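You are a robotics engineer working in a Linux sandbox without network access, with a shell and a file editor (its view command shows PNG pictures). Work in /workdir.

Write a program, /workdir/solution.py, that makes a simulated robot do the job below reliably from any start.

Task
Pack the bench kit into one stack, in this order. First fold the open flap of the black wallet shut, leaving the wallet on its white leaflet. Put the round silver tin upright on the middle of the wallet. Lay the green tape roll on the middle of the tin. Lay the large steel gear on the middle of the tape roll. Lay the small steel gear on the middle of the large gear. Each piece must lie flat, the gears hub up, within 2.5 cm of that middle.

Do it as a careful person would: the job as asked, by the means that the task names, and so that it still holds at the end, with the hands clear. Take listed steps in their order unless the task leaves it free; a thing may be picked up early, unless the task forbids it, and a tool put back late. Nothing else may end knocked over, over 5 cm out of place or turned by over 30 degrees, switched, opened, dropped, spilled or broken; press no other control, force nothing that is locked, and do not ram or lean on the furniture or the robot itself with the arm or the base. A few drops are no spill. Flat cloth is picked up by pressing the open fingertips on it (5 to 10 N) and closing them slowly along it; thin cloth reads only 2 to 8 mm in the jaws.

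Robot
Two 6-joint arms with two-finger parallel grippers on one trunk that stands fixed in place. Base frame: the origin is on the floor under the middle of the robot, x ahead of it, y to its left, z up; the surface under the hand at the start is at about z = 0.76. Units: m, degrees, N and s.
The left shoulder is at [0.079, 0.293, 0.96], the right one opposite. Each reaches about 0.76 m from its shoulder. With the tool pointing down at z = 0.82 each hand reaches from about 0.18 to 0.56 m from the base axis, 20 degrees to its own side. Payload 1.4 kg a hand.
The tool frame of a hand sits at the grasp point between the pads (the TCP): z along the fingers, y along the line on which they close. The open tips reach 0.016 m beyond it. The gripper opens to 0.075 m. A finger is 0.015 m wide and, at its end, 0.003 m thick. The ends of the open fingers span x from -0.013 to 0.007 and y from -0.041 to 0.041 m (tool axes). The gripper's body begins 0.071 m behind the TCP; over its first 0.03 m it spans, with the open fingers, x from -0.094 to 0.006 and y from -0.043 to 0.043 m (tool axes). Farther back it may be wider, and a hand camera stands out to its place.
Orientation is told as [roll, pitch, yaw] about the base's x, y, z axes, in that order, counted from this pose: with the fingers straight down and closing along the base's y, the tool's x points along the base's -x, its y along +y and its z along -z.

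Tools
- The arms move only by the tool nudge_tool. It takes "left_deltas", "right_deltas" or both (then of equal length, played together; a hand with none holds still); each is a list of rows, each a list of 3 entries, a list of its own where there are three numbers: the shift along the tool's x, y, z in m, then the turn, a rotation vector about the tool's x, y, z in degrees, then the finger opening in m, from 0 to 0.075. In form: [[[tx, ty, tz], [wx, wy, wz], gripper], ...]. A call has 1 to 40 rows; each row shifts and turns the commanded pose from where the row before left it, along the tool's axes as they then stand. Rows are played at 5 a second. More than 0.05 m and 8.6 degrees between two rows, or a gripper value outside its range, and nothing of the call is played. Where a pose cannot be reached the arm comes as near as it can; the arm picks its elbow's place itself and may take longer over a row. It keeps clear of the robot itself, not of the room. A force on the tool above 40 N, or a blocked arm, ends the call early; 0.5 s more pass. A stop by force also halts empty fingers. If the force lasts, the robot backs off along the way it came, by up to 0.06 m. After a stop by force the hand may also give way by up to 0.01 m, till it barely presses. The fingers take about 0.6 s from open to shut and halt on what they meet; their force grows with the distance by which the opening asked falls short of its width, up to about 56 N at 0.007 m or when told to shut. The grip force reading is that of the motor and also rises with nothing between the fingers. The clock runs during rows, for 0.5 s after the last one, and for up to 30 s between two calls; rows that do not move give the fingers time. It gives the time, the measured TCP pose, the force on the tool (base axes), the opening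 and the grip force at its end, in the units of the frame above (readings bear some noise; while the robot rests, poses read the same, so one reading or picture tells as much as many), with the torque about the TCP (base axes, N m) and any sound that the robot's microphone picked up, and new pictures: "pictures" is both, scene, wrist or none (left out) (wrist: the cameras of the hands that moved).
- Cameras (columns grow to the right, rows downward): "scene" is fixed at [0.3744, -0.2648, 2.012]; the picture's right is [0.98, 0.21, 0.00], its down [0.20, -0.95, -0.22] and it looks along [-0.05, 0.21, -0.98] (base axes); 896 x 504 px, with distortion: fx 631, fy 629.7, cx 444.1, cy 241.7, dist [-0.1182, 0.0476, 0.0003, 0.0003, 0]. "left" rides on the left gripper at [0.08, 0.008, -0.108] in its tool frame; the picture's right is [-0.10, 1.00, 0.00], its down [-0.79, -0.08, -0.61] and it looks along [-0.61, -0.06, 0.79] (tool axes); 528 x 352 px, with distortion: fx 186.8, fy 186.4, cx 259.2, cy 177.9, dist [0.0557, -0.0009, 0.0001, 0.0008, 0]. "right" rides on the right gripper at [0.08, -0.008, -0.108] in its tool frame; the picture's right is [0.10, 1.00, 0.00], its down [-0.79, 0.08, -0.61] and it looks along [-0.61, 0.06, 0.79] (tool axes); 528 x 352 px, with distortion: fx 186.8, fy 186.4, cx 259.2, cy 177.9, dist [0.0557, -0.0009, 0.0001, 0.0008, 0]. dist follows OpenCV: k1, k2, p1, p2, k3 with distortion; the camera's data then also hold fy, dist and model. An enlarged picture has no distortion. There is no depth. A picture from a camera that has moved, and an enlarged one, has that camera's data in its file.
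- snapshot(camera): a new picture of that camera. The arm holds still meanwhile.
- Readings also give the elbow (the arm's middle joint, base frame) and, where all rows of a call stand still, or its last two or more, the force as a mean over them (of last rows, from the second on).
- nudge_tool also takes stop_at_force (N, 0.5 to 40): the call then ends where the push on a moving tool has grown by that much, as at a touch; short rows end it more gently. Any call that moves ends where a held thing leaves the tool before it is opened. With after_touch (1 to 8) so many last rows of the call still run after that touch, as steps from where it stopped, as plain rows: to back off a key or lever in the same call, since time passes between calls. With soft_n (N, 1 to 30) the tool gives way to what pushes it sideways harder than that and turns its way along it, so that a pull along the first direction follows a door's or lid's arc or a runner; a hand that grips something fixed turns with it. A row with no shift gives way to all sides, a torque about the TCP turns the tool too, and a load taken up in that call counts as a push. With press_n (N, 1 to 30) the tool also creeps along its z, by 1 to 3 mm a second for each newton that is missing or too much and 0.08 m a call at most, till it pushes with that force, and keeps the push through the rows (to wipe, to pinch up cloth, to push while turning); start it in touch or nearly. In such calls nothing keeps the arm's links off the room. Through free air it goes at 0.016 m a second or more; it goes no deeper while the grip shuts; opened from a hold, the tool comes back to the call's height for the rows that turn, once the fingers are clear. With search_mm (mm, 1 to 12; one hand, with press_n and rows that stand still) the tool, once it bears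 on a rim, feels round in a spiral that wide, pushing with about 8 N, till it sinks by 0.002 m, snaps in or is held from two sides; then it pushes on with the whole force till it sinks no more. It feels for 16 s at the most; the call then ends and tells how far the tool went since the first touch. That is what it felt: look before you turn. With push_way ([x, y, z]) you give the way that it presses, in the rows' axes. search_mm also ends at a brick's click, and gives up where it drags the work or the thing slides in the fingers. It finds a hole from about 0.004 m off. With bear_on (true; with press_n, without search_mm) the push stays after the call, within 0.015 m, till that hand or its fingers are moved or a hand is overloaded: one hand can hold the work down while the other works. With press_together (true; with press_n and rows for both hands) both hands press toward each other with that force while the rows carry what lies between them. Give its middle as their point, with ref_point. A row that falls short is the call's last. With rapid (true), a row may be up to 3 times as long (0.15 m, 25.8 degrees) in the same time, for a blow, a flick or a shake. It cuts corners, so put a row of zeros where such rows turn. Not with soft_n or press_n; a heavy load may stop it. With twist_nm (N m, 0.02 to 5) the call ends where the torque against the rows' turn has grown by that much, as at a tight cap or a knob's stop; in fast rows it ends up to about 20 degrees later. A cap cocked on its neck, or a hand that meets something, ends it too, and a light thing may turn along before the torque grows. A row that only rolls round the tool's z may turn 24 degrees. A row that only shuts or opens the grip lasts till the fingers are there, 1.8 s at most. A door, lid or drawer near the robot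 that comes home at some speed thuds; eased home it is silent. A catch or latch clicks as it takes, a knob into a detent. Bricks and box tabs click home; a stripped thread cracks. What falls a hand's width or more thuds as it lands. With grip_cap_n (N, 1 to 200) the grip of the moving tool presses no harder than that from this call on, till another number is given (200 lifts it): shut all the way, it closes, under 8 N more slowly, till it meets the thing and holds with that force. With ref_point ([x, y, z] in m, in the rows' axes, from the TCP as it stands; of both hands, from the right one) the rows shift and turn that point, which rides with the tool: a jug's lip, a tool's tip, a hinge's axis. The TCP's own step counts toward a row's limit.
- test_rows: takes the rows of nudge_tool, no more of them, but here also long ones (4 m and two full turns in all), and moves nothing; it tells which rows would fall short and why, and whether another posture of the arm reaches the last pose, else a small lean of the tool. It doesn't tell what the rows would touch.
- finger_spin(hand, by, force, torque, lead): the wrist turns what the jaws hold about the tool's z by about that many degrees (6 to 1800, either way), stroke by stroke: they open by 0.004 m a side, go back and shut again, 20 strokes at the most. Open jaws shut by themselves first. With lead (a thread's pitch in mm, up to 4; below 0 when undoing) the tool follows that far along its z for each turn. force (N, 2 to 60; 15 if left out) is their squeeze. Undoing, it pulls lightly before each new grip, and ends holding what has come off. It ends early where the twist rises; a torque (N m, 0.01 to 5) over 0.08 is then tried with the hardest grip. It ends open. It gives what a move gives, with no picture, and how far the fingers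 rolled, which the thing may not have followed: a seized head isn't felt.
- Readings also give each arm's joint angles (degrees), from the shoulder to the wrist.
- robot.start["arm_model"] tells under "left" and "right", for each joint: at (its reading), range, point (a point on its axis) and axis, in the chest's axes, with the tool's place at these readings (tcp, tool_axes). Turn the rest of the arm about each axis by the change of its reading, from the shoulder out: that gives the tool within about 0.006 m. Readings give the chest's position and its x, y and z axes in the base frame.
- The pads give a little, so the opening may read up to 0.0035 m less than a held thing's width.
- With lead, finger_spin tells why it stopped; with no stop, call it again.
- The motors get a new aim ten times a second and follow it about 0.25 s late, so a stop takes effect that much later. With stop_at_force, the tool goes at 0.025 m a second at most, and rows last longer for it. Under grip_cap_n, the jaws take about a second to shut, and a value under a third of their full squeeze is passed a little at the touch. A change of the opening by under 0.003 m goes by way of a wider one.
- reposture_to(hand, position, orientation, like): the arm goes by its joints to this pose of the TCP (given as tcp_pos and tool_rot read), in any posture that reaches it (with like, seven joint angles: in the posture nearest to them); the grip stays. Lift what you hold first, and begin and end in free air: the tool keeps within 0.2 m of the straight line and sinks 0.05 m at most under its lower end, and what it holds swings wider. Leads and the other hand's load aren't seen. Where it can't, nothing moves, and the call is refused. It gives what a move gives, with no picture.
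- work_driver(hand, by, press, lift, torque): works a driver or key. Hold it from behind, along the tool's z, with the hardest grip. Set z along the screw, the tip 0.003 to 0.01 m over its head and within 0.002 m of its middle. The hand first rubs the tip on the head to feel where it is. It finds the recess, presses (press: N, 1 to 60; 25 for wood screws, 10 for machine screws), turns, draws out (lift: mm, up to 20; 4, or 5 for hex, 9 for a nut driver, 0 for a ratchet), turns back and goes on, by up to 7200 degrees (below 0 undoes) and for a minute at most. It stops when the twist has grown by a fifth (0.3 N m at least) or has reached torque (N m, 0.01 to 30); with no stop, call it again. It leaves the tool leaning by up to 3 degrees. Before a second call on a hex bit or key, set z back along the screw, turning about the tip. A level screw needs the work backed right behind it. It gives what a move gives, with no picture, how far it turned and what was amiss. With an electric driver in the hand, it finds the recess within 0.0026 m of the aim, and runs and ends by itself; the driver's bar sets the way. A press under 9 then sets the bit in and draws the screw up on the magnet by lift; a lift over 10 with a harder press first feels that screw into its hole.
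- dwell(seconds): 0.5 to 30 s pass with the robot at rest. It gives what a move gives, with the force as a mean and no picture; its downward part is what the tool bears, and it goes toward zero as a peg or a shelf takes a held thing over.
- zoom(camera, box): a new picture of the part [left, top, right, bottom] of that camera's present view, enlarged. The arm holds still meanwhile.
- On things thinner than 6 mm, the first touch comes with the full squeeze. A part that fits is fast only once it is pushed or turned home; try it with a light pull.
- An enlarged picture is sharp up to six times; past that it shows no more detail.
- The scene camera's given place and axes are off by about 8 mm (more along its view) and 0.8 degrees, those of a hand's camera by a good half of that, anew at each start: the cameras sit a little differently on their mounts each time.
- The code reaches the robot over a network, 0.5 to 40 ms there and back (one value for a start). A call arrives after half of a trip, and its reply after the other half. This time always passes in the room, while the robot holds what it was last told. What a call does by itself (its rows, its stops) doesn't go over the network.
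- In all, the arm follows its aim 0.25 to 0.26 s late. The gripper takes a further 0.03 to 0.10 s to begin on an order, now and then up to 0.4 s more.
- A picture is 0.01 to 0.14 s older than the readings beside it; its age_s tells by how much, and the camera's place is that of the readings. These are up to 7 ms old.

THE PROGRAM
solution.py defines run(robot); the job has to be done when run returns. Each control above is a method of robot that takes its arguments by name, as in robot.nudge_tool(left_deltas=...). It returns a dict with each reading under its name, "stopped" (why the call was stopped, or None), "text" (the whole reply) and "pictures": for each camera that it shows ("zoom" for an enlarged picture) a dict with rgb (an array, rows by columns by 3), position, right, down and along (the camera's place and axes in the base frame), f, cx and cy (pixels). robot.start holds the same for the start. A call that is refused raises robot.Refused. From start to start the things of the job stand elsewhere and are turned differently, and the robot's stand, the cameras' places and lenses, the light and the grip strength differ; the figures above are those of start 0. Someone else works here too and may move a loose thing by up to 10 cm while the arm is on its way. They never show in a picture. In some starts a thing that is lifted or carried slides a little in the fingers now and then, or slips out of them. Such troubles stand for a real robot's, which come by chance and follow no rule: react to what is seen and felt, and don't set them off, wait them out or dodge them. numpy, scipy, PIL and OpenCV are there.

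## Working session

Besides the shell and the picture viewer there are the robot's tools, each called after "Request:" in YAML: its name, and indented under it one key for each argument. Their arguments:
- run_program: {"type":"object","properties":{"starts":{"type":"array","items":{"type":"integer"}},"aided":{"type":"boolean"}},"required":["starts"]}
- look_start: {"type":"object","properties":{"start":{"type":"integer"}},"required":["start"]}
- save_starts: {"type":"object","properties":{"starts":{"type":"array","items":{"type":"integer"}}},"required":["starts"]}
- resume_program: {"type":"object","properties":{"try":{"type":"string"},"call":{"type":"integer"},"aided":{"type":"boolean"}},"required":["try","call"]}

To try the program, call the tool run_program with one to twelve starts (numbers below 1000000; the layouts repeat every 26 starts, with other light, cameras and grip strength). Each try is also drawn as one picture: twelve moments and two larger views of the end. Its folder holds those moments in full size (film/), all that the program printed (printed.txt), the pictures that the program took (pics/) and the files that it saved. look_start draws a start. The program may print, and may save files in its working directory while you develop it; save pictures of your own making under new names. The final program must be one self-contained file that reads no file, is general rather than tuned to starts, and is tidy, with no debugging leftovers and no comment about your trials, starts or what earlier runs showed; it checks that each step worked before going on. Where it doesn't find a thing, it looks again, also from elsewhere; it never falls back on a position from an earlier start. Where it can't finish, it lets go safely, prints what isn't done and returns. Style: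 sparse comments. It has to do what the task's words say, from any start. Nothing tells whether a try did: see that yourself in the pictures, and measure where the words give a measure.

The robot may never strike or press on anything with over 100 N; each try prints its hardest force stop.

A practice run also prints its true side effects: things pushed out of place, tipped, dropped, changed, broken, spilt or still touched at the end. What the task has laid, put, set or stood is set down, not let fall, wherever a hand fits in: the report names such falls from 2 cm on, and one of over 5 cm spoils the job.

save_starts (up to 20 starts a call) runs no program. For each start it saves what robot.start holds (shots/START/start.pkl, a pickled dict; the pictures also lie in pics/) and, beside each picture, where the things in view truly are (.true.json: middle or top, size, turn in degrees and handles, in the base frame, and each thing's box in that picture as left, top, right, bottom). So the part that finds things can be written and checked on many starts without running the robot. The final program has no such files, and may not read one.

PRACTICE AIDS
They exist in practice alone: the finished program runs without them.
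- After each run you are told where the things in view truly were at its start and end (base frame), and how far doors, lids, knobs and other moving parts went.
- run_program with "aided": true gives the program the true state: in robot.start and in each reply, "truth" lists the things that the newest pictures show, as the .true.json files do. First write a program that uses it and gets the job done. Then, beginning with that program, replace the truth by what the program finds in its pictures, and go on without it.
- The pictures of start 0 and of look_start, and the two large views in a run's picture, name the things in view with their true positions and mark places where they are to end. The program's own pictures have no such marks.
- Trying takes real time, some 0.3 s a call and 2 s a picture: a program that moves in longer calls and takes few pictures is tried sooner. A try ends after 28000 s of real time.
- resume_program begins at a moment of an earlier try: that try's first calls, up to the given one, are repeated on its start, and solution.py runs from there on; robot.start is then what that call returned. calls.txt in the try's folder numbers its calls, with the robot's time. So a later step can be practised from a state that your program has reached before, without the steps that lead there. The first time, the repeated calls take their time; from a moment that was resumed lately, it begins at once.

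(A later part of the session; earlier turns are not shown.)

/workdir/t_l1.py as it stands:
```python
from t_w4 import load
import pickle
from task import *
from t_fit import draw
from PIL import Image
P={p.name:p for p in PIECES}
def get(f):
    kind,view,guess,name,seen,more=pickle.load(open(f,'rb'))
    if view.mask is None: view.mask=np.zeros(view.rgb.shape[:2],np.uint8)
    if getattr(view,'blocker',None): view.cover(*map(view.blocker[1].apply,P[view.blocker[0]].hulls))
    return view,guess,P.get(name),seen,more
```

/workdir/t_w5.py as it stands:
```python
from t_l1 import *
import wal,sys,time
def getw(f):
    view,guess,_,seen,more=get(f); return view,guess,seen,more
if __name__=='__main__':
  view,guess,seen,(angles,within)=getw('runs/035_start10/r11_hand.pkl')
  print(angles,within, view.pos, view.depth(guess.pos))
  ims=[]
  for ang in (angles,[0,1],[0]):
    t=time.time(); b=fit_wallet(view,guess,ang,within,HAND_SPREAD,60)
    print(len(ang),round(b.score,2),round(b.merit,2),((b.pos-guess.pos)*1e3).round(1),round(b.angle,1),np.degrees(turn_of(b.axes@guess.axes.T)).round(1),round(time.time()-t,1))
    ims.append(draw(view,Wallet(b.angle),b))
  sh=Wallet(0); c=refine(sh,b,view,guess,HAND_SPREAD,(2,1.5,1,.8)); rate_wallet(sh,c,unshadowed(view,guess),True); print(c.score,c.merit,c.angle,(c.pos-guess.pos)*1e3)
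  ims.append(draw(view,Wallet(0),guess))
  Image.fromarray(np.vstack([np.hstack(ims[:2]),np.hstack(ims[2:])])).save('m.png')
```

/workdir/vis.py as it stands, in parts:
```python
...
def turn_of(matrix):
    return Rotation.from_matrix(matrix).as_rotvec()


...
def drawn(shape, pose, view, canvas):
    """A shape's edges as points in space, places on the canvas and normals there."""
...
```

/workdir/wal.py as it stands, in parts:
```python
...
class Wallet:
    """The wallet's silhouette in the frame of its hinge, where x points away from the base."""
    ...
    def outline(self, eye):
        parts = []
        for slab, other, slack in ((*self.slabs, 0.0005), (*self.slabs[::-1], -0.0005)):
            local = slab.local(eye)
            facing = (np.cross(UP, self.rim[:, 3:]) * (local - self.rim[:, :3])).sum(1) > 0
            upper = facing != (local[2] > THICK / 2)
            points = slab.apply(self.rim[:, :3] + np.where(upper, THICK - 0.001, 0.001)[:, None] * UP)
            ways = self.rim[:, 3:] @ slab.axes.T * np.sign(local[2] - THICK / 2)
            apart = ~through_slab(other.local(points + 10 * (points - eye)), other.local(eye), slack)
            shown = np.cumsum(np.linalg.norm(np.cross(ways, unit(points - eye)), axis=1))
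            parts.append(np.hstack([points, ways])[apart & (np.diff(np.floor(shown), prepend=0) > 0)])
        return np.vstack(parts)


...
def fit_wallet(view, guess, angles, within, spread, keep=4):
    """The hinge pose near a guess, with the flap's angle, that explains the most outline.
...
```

View /workdir/m.png

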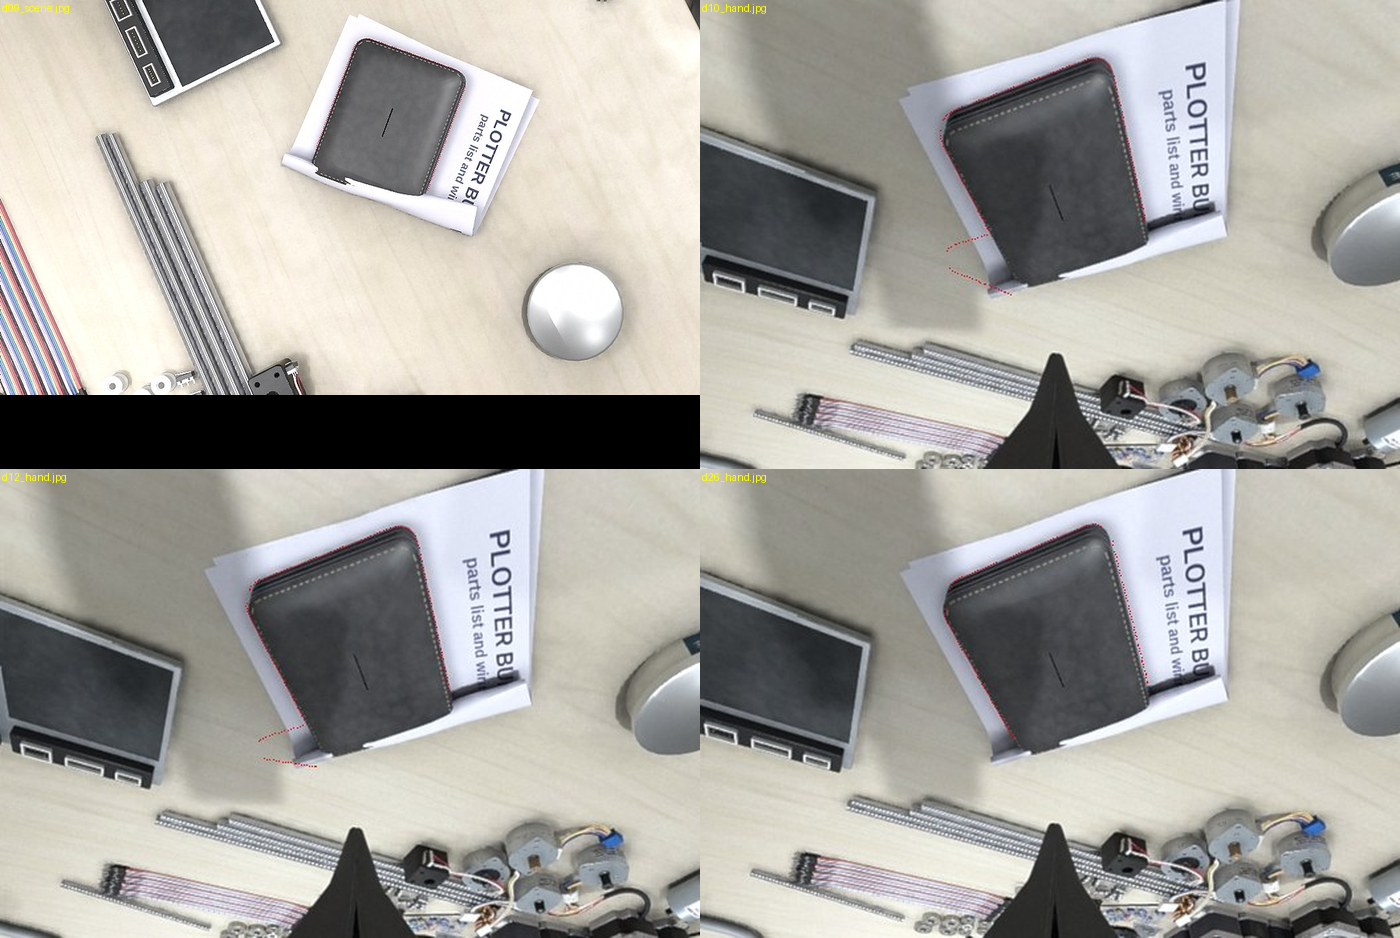

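```bash
cd /workdir && cat > t_w6.py <<'EOF'
from t_w5 import *
for k in (10,12,26):
  view,guess,seen,(angles,within)=getw(f'runs/038_start144/r{k}_hand.pkl')
  for ang in (angles,[0,8],[0]):
    t=time.time(); b=fit_wallet(view,guess,ang,within,HAND_SPREAD,60)
    n=len(drawn(Wallet(b.angle),b,view,view)[1])
    print(k,len(ang),'score',round(b.score,2),'merit',round(b.merit,2),'n',n,((b.pos-guess.pos)*1e3).round(1),round(b.angle,1),np.degrees(turn_of(b.axes@guess.axes.T)).round(1),round(time.time()-t,1))
EOF
python3 t_w6.py; cat vis.py
```

```text
10 22 score 0.76 merit 0.37 n 186 [-10.2  -2.3   7.2] 36.4 [-1.7 -1.1  3.4] 3.0
10 2 score 0.9 merit 0.44 n 155 [-6.3 -0.1 -3.4] 0.0 [1.2 3.7 3.1] 0.8
10 1 score 0.99 merit 0.37 n 109 [-7.   0.1 -3.9] 0.0 [-1.5 -0.2  3.4] 0.9
12 22 score 0.76 merit 0.37 n 192 [-11.1   0.2   5.8] 41.9 [-2.  -1.5  3.6] 3.3
12 2 score 0.98 merit 0.36 n 108 [-10.2   2.6  -0.7] 0.0 [-0.8 -0.2  4. ] 0.8
12 1 score 0.98 merit 0.36 n 108 [-10.2   2.6  -0.7] 0.0 [-0.8 -0.3  4. ] 0.9
26 22 score 0.98 merit 0.52 n 156 [-9.5  0.5 -2. ] 0.0 [-0.7 -0.2  3.9] 3.4
26 2 score 0.98 merit 0.52 n 156 [-9.5  0.5 -2. ] 0.0 [-0.7 -0.2  3.9] 0.9
26 1 score 0.98 merit 0.52 n 156 [-9.5  0.5 -2. ] 0.0 [-0.8 -0.2  3.9] 0.9
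from contextlib import suppress
from copy import copy
from functools import cached_property
from itertools import chain, product

import cv2
import numpy as np
from scipy.spatial.transform import Rotation

UP = np.array([0.0, 0.0, 1.0])
TABLE = 0.76


def turn(vector):
    return cv2.Rodrigues(np.asarray(vector, float))[0]


def turn_of(matrix):
    return Rotation.from_matrix(matrix).as_rotvec()


def unit(v):
    return v / np.linalg.norm(v, axis=-1, keepdims=True)


def righting(a, b):
    """The least turn that takes one direction to another."""
    axis = np.cross(a, b)
    return axis * np.arctan2(np.linalg.norm(axis), a @ b) / max(np.linalg.norm(axis), 1e-9)


def blur(image, sigma):
    return cv2.GaussianBlur(image, (0, 0), sigma)


def sample(image, uv):
    uv = np.asarray(uv, np.float32)
    if not uv.size:
        return np.zeros(uv.shape[:-1] + image.shape[2:], image.dtype)
    flat = uv if uv.ndim == 3 else uv[None]
    values = cv2.remap(image, flat[..., 0], flat[..., 1], cv2.INTER_LINEAR)
    return values if uv.ndim == 3 else values[0]


def edge_field(rgb, sigma=0.9):
    """Edge direction at each pixel as a doubled-angle vector, weighted by local contrast."""
    image = blur(np.log(rgb.astype(np.float32) + 24), sigma)
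    gx, gy = cv2.Sobel(image, -1, 1, 0, scale=0.125), cv2.Sobel(image, -1, 0, 1, scale=0.125)
    xx, yy, xy = (blur((a * b).sum(2), sigma) for a, b in ((gx, gx), (gy, gy), (gx, gy)))
    energy = xx + yy
    noise = np.percentile(energy[energy > 0][::7], 25) if energy.any() else 1.0
    level = blur(energy, 3 * sigma) + 0.5 * energy + 8 * noise
    return np.dstack([xx - yy, 2 * xy]) / level[..., None]


def doubled(normal):
    return np.stack([normal[..., 0] ** 2 - normal[..., 1] ** 2, 2 * normal[..., 0] * normal[..., 1]], -1)


class View:
    def __init__(self, picture):
        self.rgb = picture["rgb"]
        self.pos = np.array(picture["position"], float)
        axes = np.array([picture[k] for k in ("right", "down", "along")], float).T
        self.axes = Rotation.from_matrix(axes).as_matrix()
        self.f = np.array([picture["f"], picture.get("fy", picture["f"])], float)
        self.centre = np.array([picture["cx"], picture["cy"]], float)
        self.dist = np.array(picture.get("dist", np.zeros(5)), float)
        self.size = np.array(self.rgb.shape[1::-1])
        self.tint = np.median(self.rgb[::8, ::8].reshape(-1, 3), 0) + 8.0
        self.mask = np.zeros(self.rgb.shape[:2], np.uint8)

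    @cached_property
    def edges(self):
        return edge_field(self.rgb)

    def cover(self, *clouds):
        """Leave out of all fits what lies behind these convex things."""
        for points in clouds:
            cv2.fillConvexPoly(self.mask, cv2.convexHull(self.project(points).round().astype(np.int32)), 1)

    def depth(self, points):
        return (points - self.pos) @ self.axes[:, 2]

    def pixel(self, point):
        """Size of a pixel at that point, in metres."""
        return self.depth(point) / self.f[0]

    def project(self, points):
        local = (points - self.pos) @ self.axes
        z = np.maximum(local[..., 2], 1e-4)
        x, y = np.clip(local[..., 0] / z, -3, 3), np.clip(local[..., 1] / z, -3, 3)
        k1, k2, p1, p2, k3 = self.dist
        r = x * x + y * y
        gain = 1 + r * (k1 + r * (k2 + r * k3))
        u = x * gain + 2 * p1 * x * y + p2 * (r + 2 * x * x)
        v = y * gain + p1 * (r + 2 * y * y) + 2 * p2 * x * y
        return np.stack([u, v], -1) * self.f + self.centre

    def middle(self):
        """The point of the bench in the middle of the picture."""
        ray = self.axes @ [*(self.size / 2 - self.centre) / self.f, 1]
        return self.pos + ray * (TABLE - self.pos[2]) / ray[2]

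    def inside(self, uv, margin=2):
        return np.all((uv > margin) & (uv < self.size - 1 - margin), -1)


class Plan:
    """A picture redrawn on the plane through a centre that faces up, or some other way."""

    def __init__(self, view, centre, half, step, normal=UP):
        self.view, self.step, self.normal, self.level = view, step, normal, centre @ normal
        first = np.array([1.0, 0, 0]) if normal is UP else unit(np.cross(view.axes[:, 1], normal))
        self.basis = np.array([first, np.cross(normal, first)])
        self.origin = self.basis @ centre - half
        grid = np.dstack(np.meshgrid(*(self.origin[:, None] + step * np.arange(int(2 * half / step)))))
        uv = view.project(grid @ self.basis + self.level * normal)
        shrink = step / view.pixel(centre)
        source = blur(view.rgb, 0.4 * shrink) if shrink > 1.5 else view.rgb
        self.rgb, self.valid = sample(source, uv), view.inside(uv, 1)
        self.rgb[~self.valid] = 0
        self.covered = sample(view.mask, uv) > 0

    def edges(self, sigma=0.8):
        inner = cv2.erode(self.valid.astype(np.uint8), np.ones((7, 7), np.uint8))
        return edge_field(self.rgb, sigma) * (inner * ~self.covered)[..., None]

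    def scale(self, points):
        """How much larger things at those points are drawn than they are."""
        return (self.level - self.view.pos @ self.normal) / ((points - self.view.pos) @ self.normal)

    def project(self, points):
        met = self.view.pos + (points - self.view.pos) * self.scale(points)[..., None]
        return (met @ self.basis.T - self.origin) / self.step


def polyline(corners, spacing=0.001):
    """Points along the segments between the corners, with their directions."""
    points, ways = [], []
    for a, b in zip(corners[:-1], corners[1:]):
        a, b = np.array(a, float), np.array(b, float)
        count = max(1, round(np.linalg.norm(b - a) / spacing))
        points.append(a + (b - a) * ((np.arange(count) + 0.5) / count)[:, None])
        ways.append(np.tile(unit(b - a), (count, 1)))
    return np.hstack([np.vstack(points), np.vstack(ways)])


def circle(radius, z, spacing=0.001):
    a = np.linspace(0, 2 * np.pi, int(2 * np.pi * radius / spacing), endpoint=False)
    return np.c_[radius * np.cos(a), radius * np.sin(a), 0 * a + z, -np.sin(a), np.cos(a), 0 * a]


def behind(points, eye, radius, low, high):
    """Which points an upright cylinder about the origin hides from the eye."""
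    ray = eye - points
    a = (ray[:, :2] ** 2).sum(1) + 1e-12
    b = (ray[:, :2] * points[:, :2]).sum(1) / a
    square = b * b - ((points[:, :2] ** 2).sum(1) - radius ** 2) / a
    root = np.sqrt(np.maximum(square, 0))
    rise = np.where(np.abs(ray[:, 2]) < 1e-9, 1e-9, ray[:, 2])
    t0, t1 = (low - points[:, 2]) / rise, (high - points[:, 2]) / rise
    enter = np.maximum.reduce([-b - root, np.minimum(t0, t1), 0 * a])
    leave = np.minimum.reduce([-b + root, np.maximum(t0, t1), 0 * a + 1])
    return (square > 0) & (leave > enter)


class Piece:
    """A round thing: cylinders (radius, low, high), further circles (radius, z) and maybe teeth."""

    def __init__(self, name, solids, rings, teeth=0):
        self.name, self.solids, self.teeth = name, solids, teeth
        self.radius, self.height = max(s[0] for s in solids), solids[-1][2]
        self.face = max(s[2] for s in solids if s[0] == self.radius)
        lines = [circle(r, z) for r, z in rings]
        self.walls = solids
        self.hulls = [np.vstack([circle(r + 0.0005, z, 0.004)[:, :3] for z in (low - 0.0005, high + 0.0005)])
                      for r, low, high in solids]
        if teeth:
            tip, root = self.radius, self.radius - 0.0027
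            self.solids, self.walls = [(root, 0, self.face)] + solids[1:], solids[1:]
            angle = 2 * np.pi / teeth * (np.arange(teeth)[:, None] + [-0.29, -0.13, 0.13, 0.29]).ravel()
            radius = np.tile([root, tip, tip, root], teeth)
            corners = np.c_[radius * np.cos(angle), radius * np.sin(angle), 0 * angle]
            ring = np.vstack([corners, corners[:1]])
            lines.append(polyline(ring + self.face * UP, 0.0014))
            self.skirt = np.vstack([polyline([c, c + self.face * UP], 0.003) for c in corners[radius == tip]]
                                   + [polyline(corners[i + 1:i + 3]) for i in range(0, len(corners), 4)])
        self.lines = np.vstack(lines)

    def outline(self, eye):
        """The edges that show from the eye, as rows of point and direction in the piece's frame."""
        lines = [self.lines]
        away, bearing = np.hypot(*eye[:2]), np.arctan2(eye[1], eye[0])
        for radius, low, high in self.walls:
            if away > max(1.5 * radius, 0.3 * abs(eye[2])):
                for a in bearing + np.arccos(radius / away) * np.array([-1, 1]):
                    foot = radius * np.array([np.cos(a), np.sin(a), 0])
                    lines.append(polyline([foot + low * UP, foot + high * UP]))
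        if self.teeth:
            facing = (unit(self.skirt[:, :2]) * unit(eye - self.skirt[:, :3])[:, :2]).sum(1)
            lines.append(self.skirt[facing > 0.25])
        lines = np.vstack(lines)
        hidden = [behind(lines[:, :3], eye, r - 0.0003, low + 0.0003, high - 0.0003) for r, low, high in self.solids]
        return lines[~np.any(hidden, 0)]


def gear(name, radius, teeth):
    return Piece(name, [(radius, 0, 0.008), (0.009, 0.008, 0.016)],
                 [(0.009, 0.016), (0.004, 0.016), (0.009, 0.008)], teeth)


TIN = Piece("silver tin", [(0.0345, 0, 0.02), (0.036, 0.02, 0.0277)],
            [(0.0343, 0), (0.0345, 0.0025), (0.036, 0.02), (0.0358, 0.0277)])
TAPE = Piece("green tape roll", [(0.031, 0, 0.019)],
             [(0.031, 0), (0.031, 0.019), (0.0203, 0.019), (0.0173, 0.019)])
LARGE = gear("large gear", 0.026, 32)
SMALL = gear("small gear", 0.02, 24)
PIECES = (TIN, TAPE, LARGE, SMALL)


class Pose:
    def __init__(self, pos, axes=np.eye(3), score=0.0):
        self.pos, self.axes, self.score = np.array(pos, float), np.array(axes, float), score

    def apply(self, points):
        return points @ self.axes.T + self.pos

    def local(self, points):
        return (points - self.pos) @ self.axes

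    def __matmul__(self, other):
        return Pose(self.apply(other.pos), self.axes @ other.axes, other.score)

    def inverse(self):
        return Pose(-self.pos @ self.axes, self.axes.T)


def drawn(shape, pose, view, canvas):
    """A shape's edges as points in space, places on the canvas and normals there."""
    lines = shape.outline(pose.local(view.pos))
    points = pose.apply(lines[:, :3])
    uv = canvas.project(points)
    along = canvas.project(points + 1e-4 * lines[:, 3:] @ pose.axes.T) - uv
    length = np.linalg.norm(along, axis=1)
    keep = length > 0.2 * length.sum() / max(len(length), 1)
    if canvas is view:
        keep &= sample(view.mask, uv) == 0
    normal = along[keep, ::-1] * [-1, 1] / length[keep, None]
    return points[keep], uv[keep], normal


def edge_score(shape, pose, view):
    _, uv, normal = drawn(shape, pose, view, view)
    keep = view.inside(uv)
    if keep.sum() < 30:
        return 0.0
    steps = np.linspace(-1, 1, 3)[None, :, None] * max(0.7, 0.00025 / view.pixel(pose.pos))
    field = sample(view.edges, uv[keep, None] + steps * normal[keep, None])
    match = (field * doubled(normal[keep])[:, None]).sum(2).max(1)
    return float(np.clip(match, 0, 0.7).mean() / 0.7 * min(1, keep.mean() / 0.7))


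def refine(shape, pose, view, prior, spread, reaches=(2.0, 1.5, 1.0, 0.7, 0.5, 0.4, 0.4)):
    """Pull a pose onto the picture's edges; prior and spread (m and rad) hold what they leave free.

    A seventh spread lets the shape's hinge bend as well.
    """
    pose, hinged = Pose(pose.pos, pose.axes), len(spread) > 6
    for reach in reaches:
        points, uv, normal = drawn(shape, pose, view, view)
        keep = view.inside(uv)
        if keep.sum() < 30:
            return Pose(pose.pos, pose.axes)
        points, uv, normal = points[keep], uv[keep], normal[keep]
        pixel = view.pixel(pose.pos)
        span = max(1.2, reach * 0.001 / pixel)
        steps = np.linspace(-2 * span, 2 * span, 25)
        field = sample(view.edges, uv[:, None] + steps[None, :, None] * normal[:, None])
        match = np.maximum((field * doubled(normal)[:, None]).sum(2), 0)
        peak = (match[:, 1:-1] >= match[:, :-2]) & (match[:, 1:-1] > match[:, 2:])
        merit = peak * match[:, 1:-1] * np.exp(-0.5 * (steps[1:-1] / span) ** 2)
        index, rows = merit.argmax(1) + 1, np.arange(len(uv))
        a, b, c = (match[rows, index + k] for k in (-1, 0, 1))
        gap = steps[index] + (steps[1] - steps[0]) * np.clip((a - c) / (2 * (a - 2 * b + c) - 1e-9), -1, 1)
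        weight = np.minimum(b, 0.7) ** 2 * (merit.max(1) > 0.05)
        pull = np.stack([((view.project(points + 1e-5 * e) - uv) * normal).sum(1) / 1e-5 for e in np.eye(3)], 1)
        slope = np.hstack([pull, np.cross(points - pose.pos, pull)])
        off = np.r_[pose.pos - prior.pos, turn_of(pose.axes @ prior.axes.T)]
        if hinged:
            slope, off = np.c_[slope, slope[:, 3:] @ pose.axes[:, 1] * shape.swings(pose.local(points))], np.r_[off, 0]
        step, stiffness = np.zeros(len(spread)), np.diag(1 / np.square(spread))
        for _ in range(3):
            if hinged and step[6] < -np.radians(shape.angle):
                stiffness[6, 6], off[6] = 1e10, np.radians(shape.angle)
            w = weight / (1 + ((gap - slope @ step) / (0.5 * span)) ** 2) / (1.5 * span) ** 2
            step = np.linalg.solve(slope.T * w @ slope + stiffness, slope.T @ (w * gap) - stiffness @ off)
        pose = Pose(pose.pos + step[:3], turn(step[3:6]) @ pose.axes)
        if hinged:
            shape.bend(np.degrees(step[6]))
    pose.score = edge_score(shape, pose, view)
    return pose


def match_map(shape, pose, plan, field):
    """How well the shape's edges fit at every shift in a plan, and the shift of its first cell."""
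    _, uv, normal = drawn(shape, pose, plan.view, plan)
    if len(uv) < 30 or np.ptp(uv, axis=0).max() > 2 * len(field):
        return np.zeros(field.shape[:2], np.float32), np.zeros(2)
    low = np.floor(uv.min(0))
    cell = np.round(uv - low).astype(int)
    stencil = np.zeros((*(cell.max(0)[::-1] + 1), 2), np.float32)
    np.add.at(stencil, (cell[:, 1], cell[:, 0]), doubled(normal) / len(uv))
    half = np.array(stencil.shape[1::-1]) // 2
    fit = sum(cv2.filter2D(field[..., k], -1, stencil[..., k], borderType=cv2.BORDER_CONSTANT) for k in (0, 1))
    return fit, -(low + half) * plan.step


def peaks(fit, count, gap):
    top = (fit == cv2.dilate(fit, np.ones((2 * gap + 1,) * 2, np.uint8))) & (fit > 0)
    rows, columns = np.nonzero(top)
    order = np.argsort(-fit[rows, columns])[:count]
    return [(fit[rows[i], columns[i]], np.array([columns[i], rows[i]])) for i in order]


def matches(shape, pose, plan, field, within, count, gap):
    """The best shifts of a pose within some distance, as pairs of fit and shifted pose."""
    fit, first = match_map(shape, pose, plan, field)
    x, y = (first[:, None] + np.arange(len(fit)) * plan.step) / plan.scale(pose.pos)
    fit[np.hypot(x, y[:, None]) > within] = 0
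    return [(value, Pose(pose.pos + [x[i], y[j]] @ plan.basis, pose.axes)) for value, (i, j) in peaks(fit, count, gap)]


def locate(piece, view, guess, within, lean=0.0, rise=0.0, keep=6):
    """Best pose of a piece within some distance of a guess whose lean and height are that unsure."""
    centre = guess.apply(piece.face * UP)
    sight = unit(centre - view.pos)
    level = within > 1.5 * rise and sight[2] < -0.35
    step = 0.0004 if piece.teeth and view.depth(centre) > 0.6 else 0.0007
    plan = Plan(view, centre, within + piece.radius + 0.012, step, UP if level else -sight)
    field = blur(plan.edges(), 0.8)
    across = unit(np.cross(UP, sight))
    rings = 0 if lean < 0.025 else int(np.ceil(lean / 0.12))
    leans = [np.array([a, b]) * lean / (rings + 0.4) for a, b in product(range(-rings, rings + 1), repeat=2)
             if a * a + b * b <= rings * rings + 1 and (b == 0 or lean > 0.1)]
    span = rise if level else within
    found = []
    for depth in np.linspace(-span, span, 1 + 2 * round(span / 0.006)) if span > 0.003 else (0,):
        middle = centre + sight * depth / (sight @ plan.normal)
        for (a, b), phase in product(leans, np.arange(4) / 4 / piece.teeth if piece.teeth else (0,)):
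            axes = turn(a * across + b * np.cross(across, UP)) @ guess.axes @ turn(2 * np.pi * phase * UP)
            pose = Pose(middle - axes[:, 2] * piece.face, axes)
            found += matches(piece, pose, plan, field, 1.2 * within, 2, 4)
    found.sort(key=lambda item: -item[0])
    spread = [0.05, 0.05, max(rise, 0.0003), max(lean, 0.002), max(lean, 0.002), 1.0]
    short, long = (1.0, 0.8, 0.7, 0.6, 0.5, 0.4, 0.4), (3.0, 2.0, 1.5, 1.2, 1.0, 0.7, 0.5, 0.4, 0.4)
    schedules = [short] if piece.teeth else [short, long]
    fits = [refine(piece, pose, view, guess, spread, reaches) for _, pose in found[:keep] for reaches in schedules]
    if piece.teeth:
        for best in sorted(fits, key=lambda pose: -pose.score)[:2]:
            spun = [best @ Pose([0, 0, 0], turn(k * np.pi / 2 / piece.teeth * UP)) for k in range(4)]
            fits += [refine(piece, pose, view, guess, spread, short) for pose in spun]
    return max(fits, key=lambda pose: pose.score, default=Pose(guess.pos, guess.axes))


FINGER = np.array([[-28, 0, -16], [-4.2, 0, 16], [6.5, 0.3, 15.3], [7, 2.5, 15.3], [7, 6.4, -9], [7, 14.7, -30]]) / 1000


class Fingers:
    """Both fingers' outline as a hand camera sees it, in the tool frame."""

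    def __init__(self, width):
        edge = FINGER + [0, width / 2, 0]
        self.lines = np.vstack([polyline(edge * [1, side, 1], 0.0007) for side in (-1, 1)])

    def outline(self, eye):
        return self.lines


def locate_fingers(view, hand, width):
    shape = Fingers(width)
    field = blur(view.edges, max(1.0, 0.0006 / view.pixel(hand.pos)))
    grid = np.arange(-0.016, 0.0161, 0.001)
    shifts = np.array([[a, b, 0] for a in grid for b in grid]) @ view.axes.T
    found = []
    for depth in np.arange(-0.027, 0.0271, 0.003):
        pose = Pose(hand.pos + depth * view.axes[:, 2], hand.axes)
        points, _, normal = drawn(shape, pose, view, view)
        fit = (sample(field, view.project(points + shifts[:, None])) * doubled(normal)).sum(2).mean(1)
        found.append((fit.max(), Pose(pose.pos + shifts[fit.argmax()], pose.axes)))
    found.sort(key=lambda item: -item[0])
    spread = [0.008] * 3 + [0.005] * 3
    fits = [refine(shape, pose, view, hand, spread, (1.0, 0.7, 0.5, 0.4, 0.4)) for _, pose in found[:3]]
    return max(fits, key=lambda pose: pose.score)
```

```bash
cd /workdir && for f in vis srch wal arm fold eyes task; do cp $f.py old/${f}_ctx11.py; done && sed -i 's/(\*self.slabs\[::-1\], -0.0005)/(*self.slabs[::-1], -0.0007)/' wal.py && python3 t_w6.py; grep -hE "^wallet" runs/038_start*/log.txt runs/036_start*/log.txt | awk '{print $3}' | sort -n | head -40 | tr '\n' ' '; echo; grep -hE "^wallet" runs/038_start*/log.txt runs/036_start*/log.txt | wc -l
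```

```text
10 22 score 0.97 merit 0.51 n 157 [-7.9  0.  -2.3] 0.0 [-1.4  0.   3.5] 2.7
10 2 score 0.97 merit 0.51 n 157 [-7.9  0.  -2.3] 0.0 [-1.4  0.   3.5] 0.7
10 1 score 0.97 merit 0.51 n 157 [-7.9  0.  -2.4] 0.0 [-1.4  0.   3.5] 0.8
12 22 score 0.97 merit 0.51 n 158 [-8.8  2.4 -3.3] 0.0 [-1.3 -0.3  3.8] 2.7
12 2 score 0.97 merit 0.51 n 158 [-8.8  2.4 -3.3] 0.0 [-1.3 -0.3  3.8] 0.7
12 1 score 0.97 merit 0.51 n 158 [-8.8  2.4 -3.3] 0.0 [-1.3 -0.3  3.8] 0.8
26 22 score 0.96 merit 0.5 n 156 [-8.3  0.4 -4.4] 0.0 [-1.4 -0.4  3.6] 2.8
26 2 score 0.96 merit 0.5 n 156 [-8.3  0.4 -4.4] 0.0 [-1.4 -0.4  3.6] 0.7
26 1 score 0.96 merit 0.5 n 156 [-8.2  0.4 -4.4] 0.0 [-1.5 -0.4  3.6] 0.8
-0.013 -0.008 -0.007 0.032 0.06 0.06 0.06 0.068 0.08 0.15 0.236 0.664 0.706 0.709 0.713 0.715 0.729 0.747 0.752 0.756 0.759 0.76 0.76 0.762 0.764 0.765 0.767 0.767 0.768 0.781 0.796 0.8 0.805 0.81 0.811 0.818 0.829 0.829 0.83 0.831 
238
```

```bash
cd /workdir && for s in 145; do echo == $s; grep -vE "^\s+(move|nudge|lower|stall)" runs/038_start$s/log.txt | cut -c1-170 | sed -n '1,90p'; done
```

```text
== 145
fingers left 0.996 [ 0.4  0.4 11.2]
fingers right 0.994 [-4.9  2.5 -1.2]
scene wallet 0.814 [0.623 0.053 0.772] yaw 76.3 angle 144.8
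wallet left 0.949 off [-10.9   3.3  -9.9] angle 151.4 skew [ 0.7 -4.7  2. ]
drift left [ 4.   7.7 -0. ]
{'side': 'left', 'turned': -10, 'tilt': 69, 'spin': 90, 'across': -0.022, 'slant': np.float64(0.27), 'gap': 45, 'room': 31, 'low': 30, 'risk': 34.9} (0, 40, -45, 0, 37) 6
wallet right 0.918 off [ -9.7 -11.7  -9.6] angle 150.6 skew [ 2.4 -4.1 -1.2]
drift right [ 2.5 -6.8 -0. ]
pinned [ 4.7  4.4 -2.3] [ 1.1 -0.5  4.3]
viewpoint 3.82 [-126.   -7.  115.] [-22.   7.  40.]
wallet left 0.886 off [-15.2  -9.  -11.1] angle 149.8 skew [-3.2 -3.2  0.7]
under [-0.1 -0.4 -1.2] [-4.8  0.5  1.8]
scene wallet 0.915 [0.625 0.048 0.771] yaw 74.9 angle 41.8
wallet left 0.947 off [-14.2  -3.6  -9.3] angle 36.3 skew [-2.3 -2.3 -0.1]
         TEXT heard: thud
pressed [ 2.  -2.9  1.9] [-2.7  0.8  4.2]
scene wallet 0.941 [0.626 0.047 0.771] yaw 75.4 angle 12.2
wallet left 0.953 off [-13.6  -5.  -11.1] angle 3.1 skew [-3.3 -2.1 -0.2]
drift left [-3.2 -7.6 -0. ]
dragged [-2.7  6.6  0. ] 0.876
scene wallet 0.634 [0.627 0.047 0.771] yaw 75.9 angle 0.0
found silver tin [0.486 0.212 0.759] 0.935
PLAN silver tin left 0.0 42 42
see silver tin 0.899 off [ -1.2   0.2 -13.4] lean [1.5 2.1]
see silver tin 0.859 off [ 0.1 -2.2  1.1] lean [1.3 1.8]
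at grip [-0.514  0.599  0.121] [-3.7  0.4  2.5]
gripped 70.4
see silver tin 0.815 off [0.36  0.196 0.73 ] lean [0.2 1. ]
wallet left 0.91 off [-7.5  5.8 -2.3] angle 0.0 skew [-2.6 -2.2  1. ]
drift left [-8.5 -4.7 -0. ]
place 0 miss [ 16.4  -9.7 -46.3] tip [2.4 1.2]
see silver tin 0.893 off [-0.265 -0.397 -0.433] lean [3.6 4.3]
wallet left 0.899 off [-0.3 -1.4  0.2] angle 0.0 skew [-2.6 -2.3  1.3]
place 1 miss [  3.1  -2.5 -10.4] tip [-1. -2.]
see silver tin 0.926 off [ 0.8 -0.3  1.3] lean [4.8 6.2]
wallet left 0.664 off [ 2.8 -0.8  0.7] angle 0.0 skew [-2.6 -2.3  1.2]
see silver tin 0.818 off [ 0.243  0.191 -0.048] lean [-1.6 -2.3]
wallet left 0.968 off [ 33.2 -14.5  20.6] angle 0.0 skew [-1.8  1.3  1.3]
drift left [ 22.1 -20.3   0. ]
place 2 miss [ 44.6 -23.3 -50.4] tip [3.3 1. ]
see silver tin 0.829 off [-0.446  0.255  0.561] lean [ 1.2 -2.7]
wallet left 0.06 off [-0.202  0.021 -0.05 ] angle 0.0 skew [-1.8  1.3  1.4]
see silver tin 0.799 off [-0.6 -0.5 -2.2] lean [-0.626 -0.533]
wallet left 0.972 off [-8.5  7.1 21. ] angle 0.0 skew [-2.4  1.6  1. ]
drift left [ 10.7 -15.6   0. ]
place 3 miss [  7.9  -4.  -37.5] tip [ 3.1 -1.1]
see silver tin 0.852 off [0.061 0.729 0.355] lean [ 2.9 -1. ]
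wallet left -0.008 off [0. 0. 0.] angle 0.0 skew [-2.4  1.6  1. ]
see silver tin 0.806 off [ 0.9 -1.   1. ] lean [-1.4 -2.3]
wallet left 0.981 off [ 9.7  0.1 32.5] angle 0.0 skew [-1.3  2.1  1.5]
drift left [ 16.5 -16.    0. ]
place 4 miss [ 20.9  -6.8 -41.1] tip [2.7 0.2]
see silver tin 0.794 off [-0.649  0.774  0.701] lean [ 0.3 -3.6]
wallet left 0.15 off [0.376 0.379 0.239] angle 0.0 skew [-1.3  2.1  1.5]
see silver tin 0.882 off [-0.1  0.5 -2.8] lean [0.598 0.902]
wallet left 0.972 off [-4.2  0.9 11.4] angle 0.0 skew [-2.2  2.   1.1]
drift left [  9.5 -16.7   0. ]
place 5 miss [ 19.6 -14.5 -26.5] tip [ 1.6 -2.9]
see silver tin 0.811 off [-1.6  0.1 -1.4] lean [4.2 2.6]
wallet left 0.236 off [ 2.1 -0.9  0.9] angle 0.0 skew [-2.1  1.9  0.7]
see silver tin 0.817 off [ 2.1 -0.5  4.1] lean [-1.4 -2. ]
wallet left 0.959 off [12.7 -0.5 23.4] angle 0.0 skew [-2.2  1.2  1. ]
drift left [ 19.8 -19.5   0. ]
place 6 miss [ 25.2  -8.5 -49.2] tip [3.6 0.8]
see silver tin 0.791 off [-2.6  1.3  0.8] lean [-0.  -4.7]
wallet left 0.06 off [-0.37  -0.173 -0.   ] angle 0.0 skew [-2.2  1.2  1.1]
see silver tin 0.814 off [ 2.6 -1.5 -2.7] lean [-1.1 -1.8]
wallet left 0.994 off [ 3.   2.1 31.5] angle 0.0 skew [-1.3  2.6  1.3]
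drift left [ 18.7 -18.2   0. ]
place 7 miss [ 13.7  -6.2 -33.7] tip [ 2.4 -0.8]
see silver tin 0.817 off [-0.  -0.   2.1] lean [ 1.7 -2.1]
wallet left 0.068 off [-1.6  1.3 -0.7] angle 0.0 skew [-1.5  2.7  2.1]
see silver tin 0.83 off [-0.326 -0.031 -0.982] lean [-1.9 -2.8]
wallet left 0.93 off [ 2.5  3.7 33.4] angle 0.0 skew [-1.4  1.9  1.6]
drift left [ 17.2 -15.5   0. ]
place 8 miss [ 12.1  -3.4 -44.7] tip [3.3 0.8]
see silver tin 0.817 off [-0.393  0.748 -0.02 ] lean [ 1.  -3.4]
wallet left 0.08 off [-0.2 -2.4  1. ] angle 0.0 skew [-1.3  1.9  1.5]
see silver tin 0.899 off [ 0.181 -0.211 -0.673] lean [-0.126 -0.06 ]
wallet left 0.972 off [-0.2 -0.  20.4] angle 0.0 skew [-1.5  2.   1.5]
drift left [ 13.9 -15.9   0. ]
place 9 miss [ 20.9 -13.8 -24.5] tip [ 1.6 -2. ]
see silver tin 0.837 off [ 0.122 -0.467  0.819] lean [2.8 1. ]
wallet left 0.032 off [-0.122  0.044 -0.041] angle 0.0 skew [-1.5  2.   1.5]
see silver tin 0.798 off [-0.073 -0.05   0.468] lean [-1.  -1.7]
wallet left 0.965 off [ 4.9  0.7 23.5] angle 0.0 skew [-2.2  1.2  1.5]
drift left [ 16.1 -16.9   0. ]
place 10 miss [ 16.2  -7.2 -38. ] tip [3.2 0.4]
see silver tin 0.825 off [-0.7  0.5 -1.4] lean [ 2.1 -1.4]
wallet left -0.013 off [0. 0. 0.] angle 0.0 skew [-2.2  1.2  1.5]
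```

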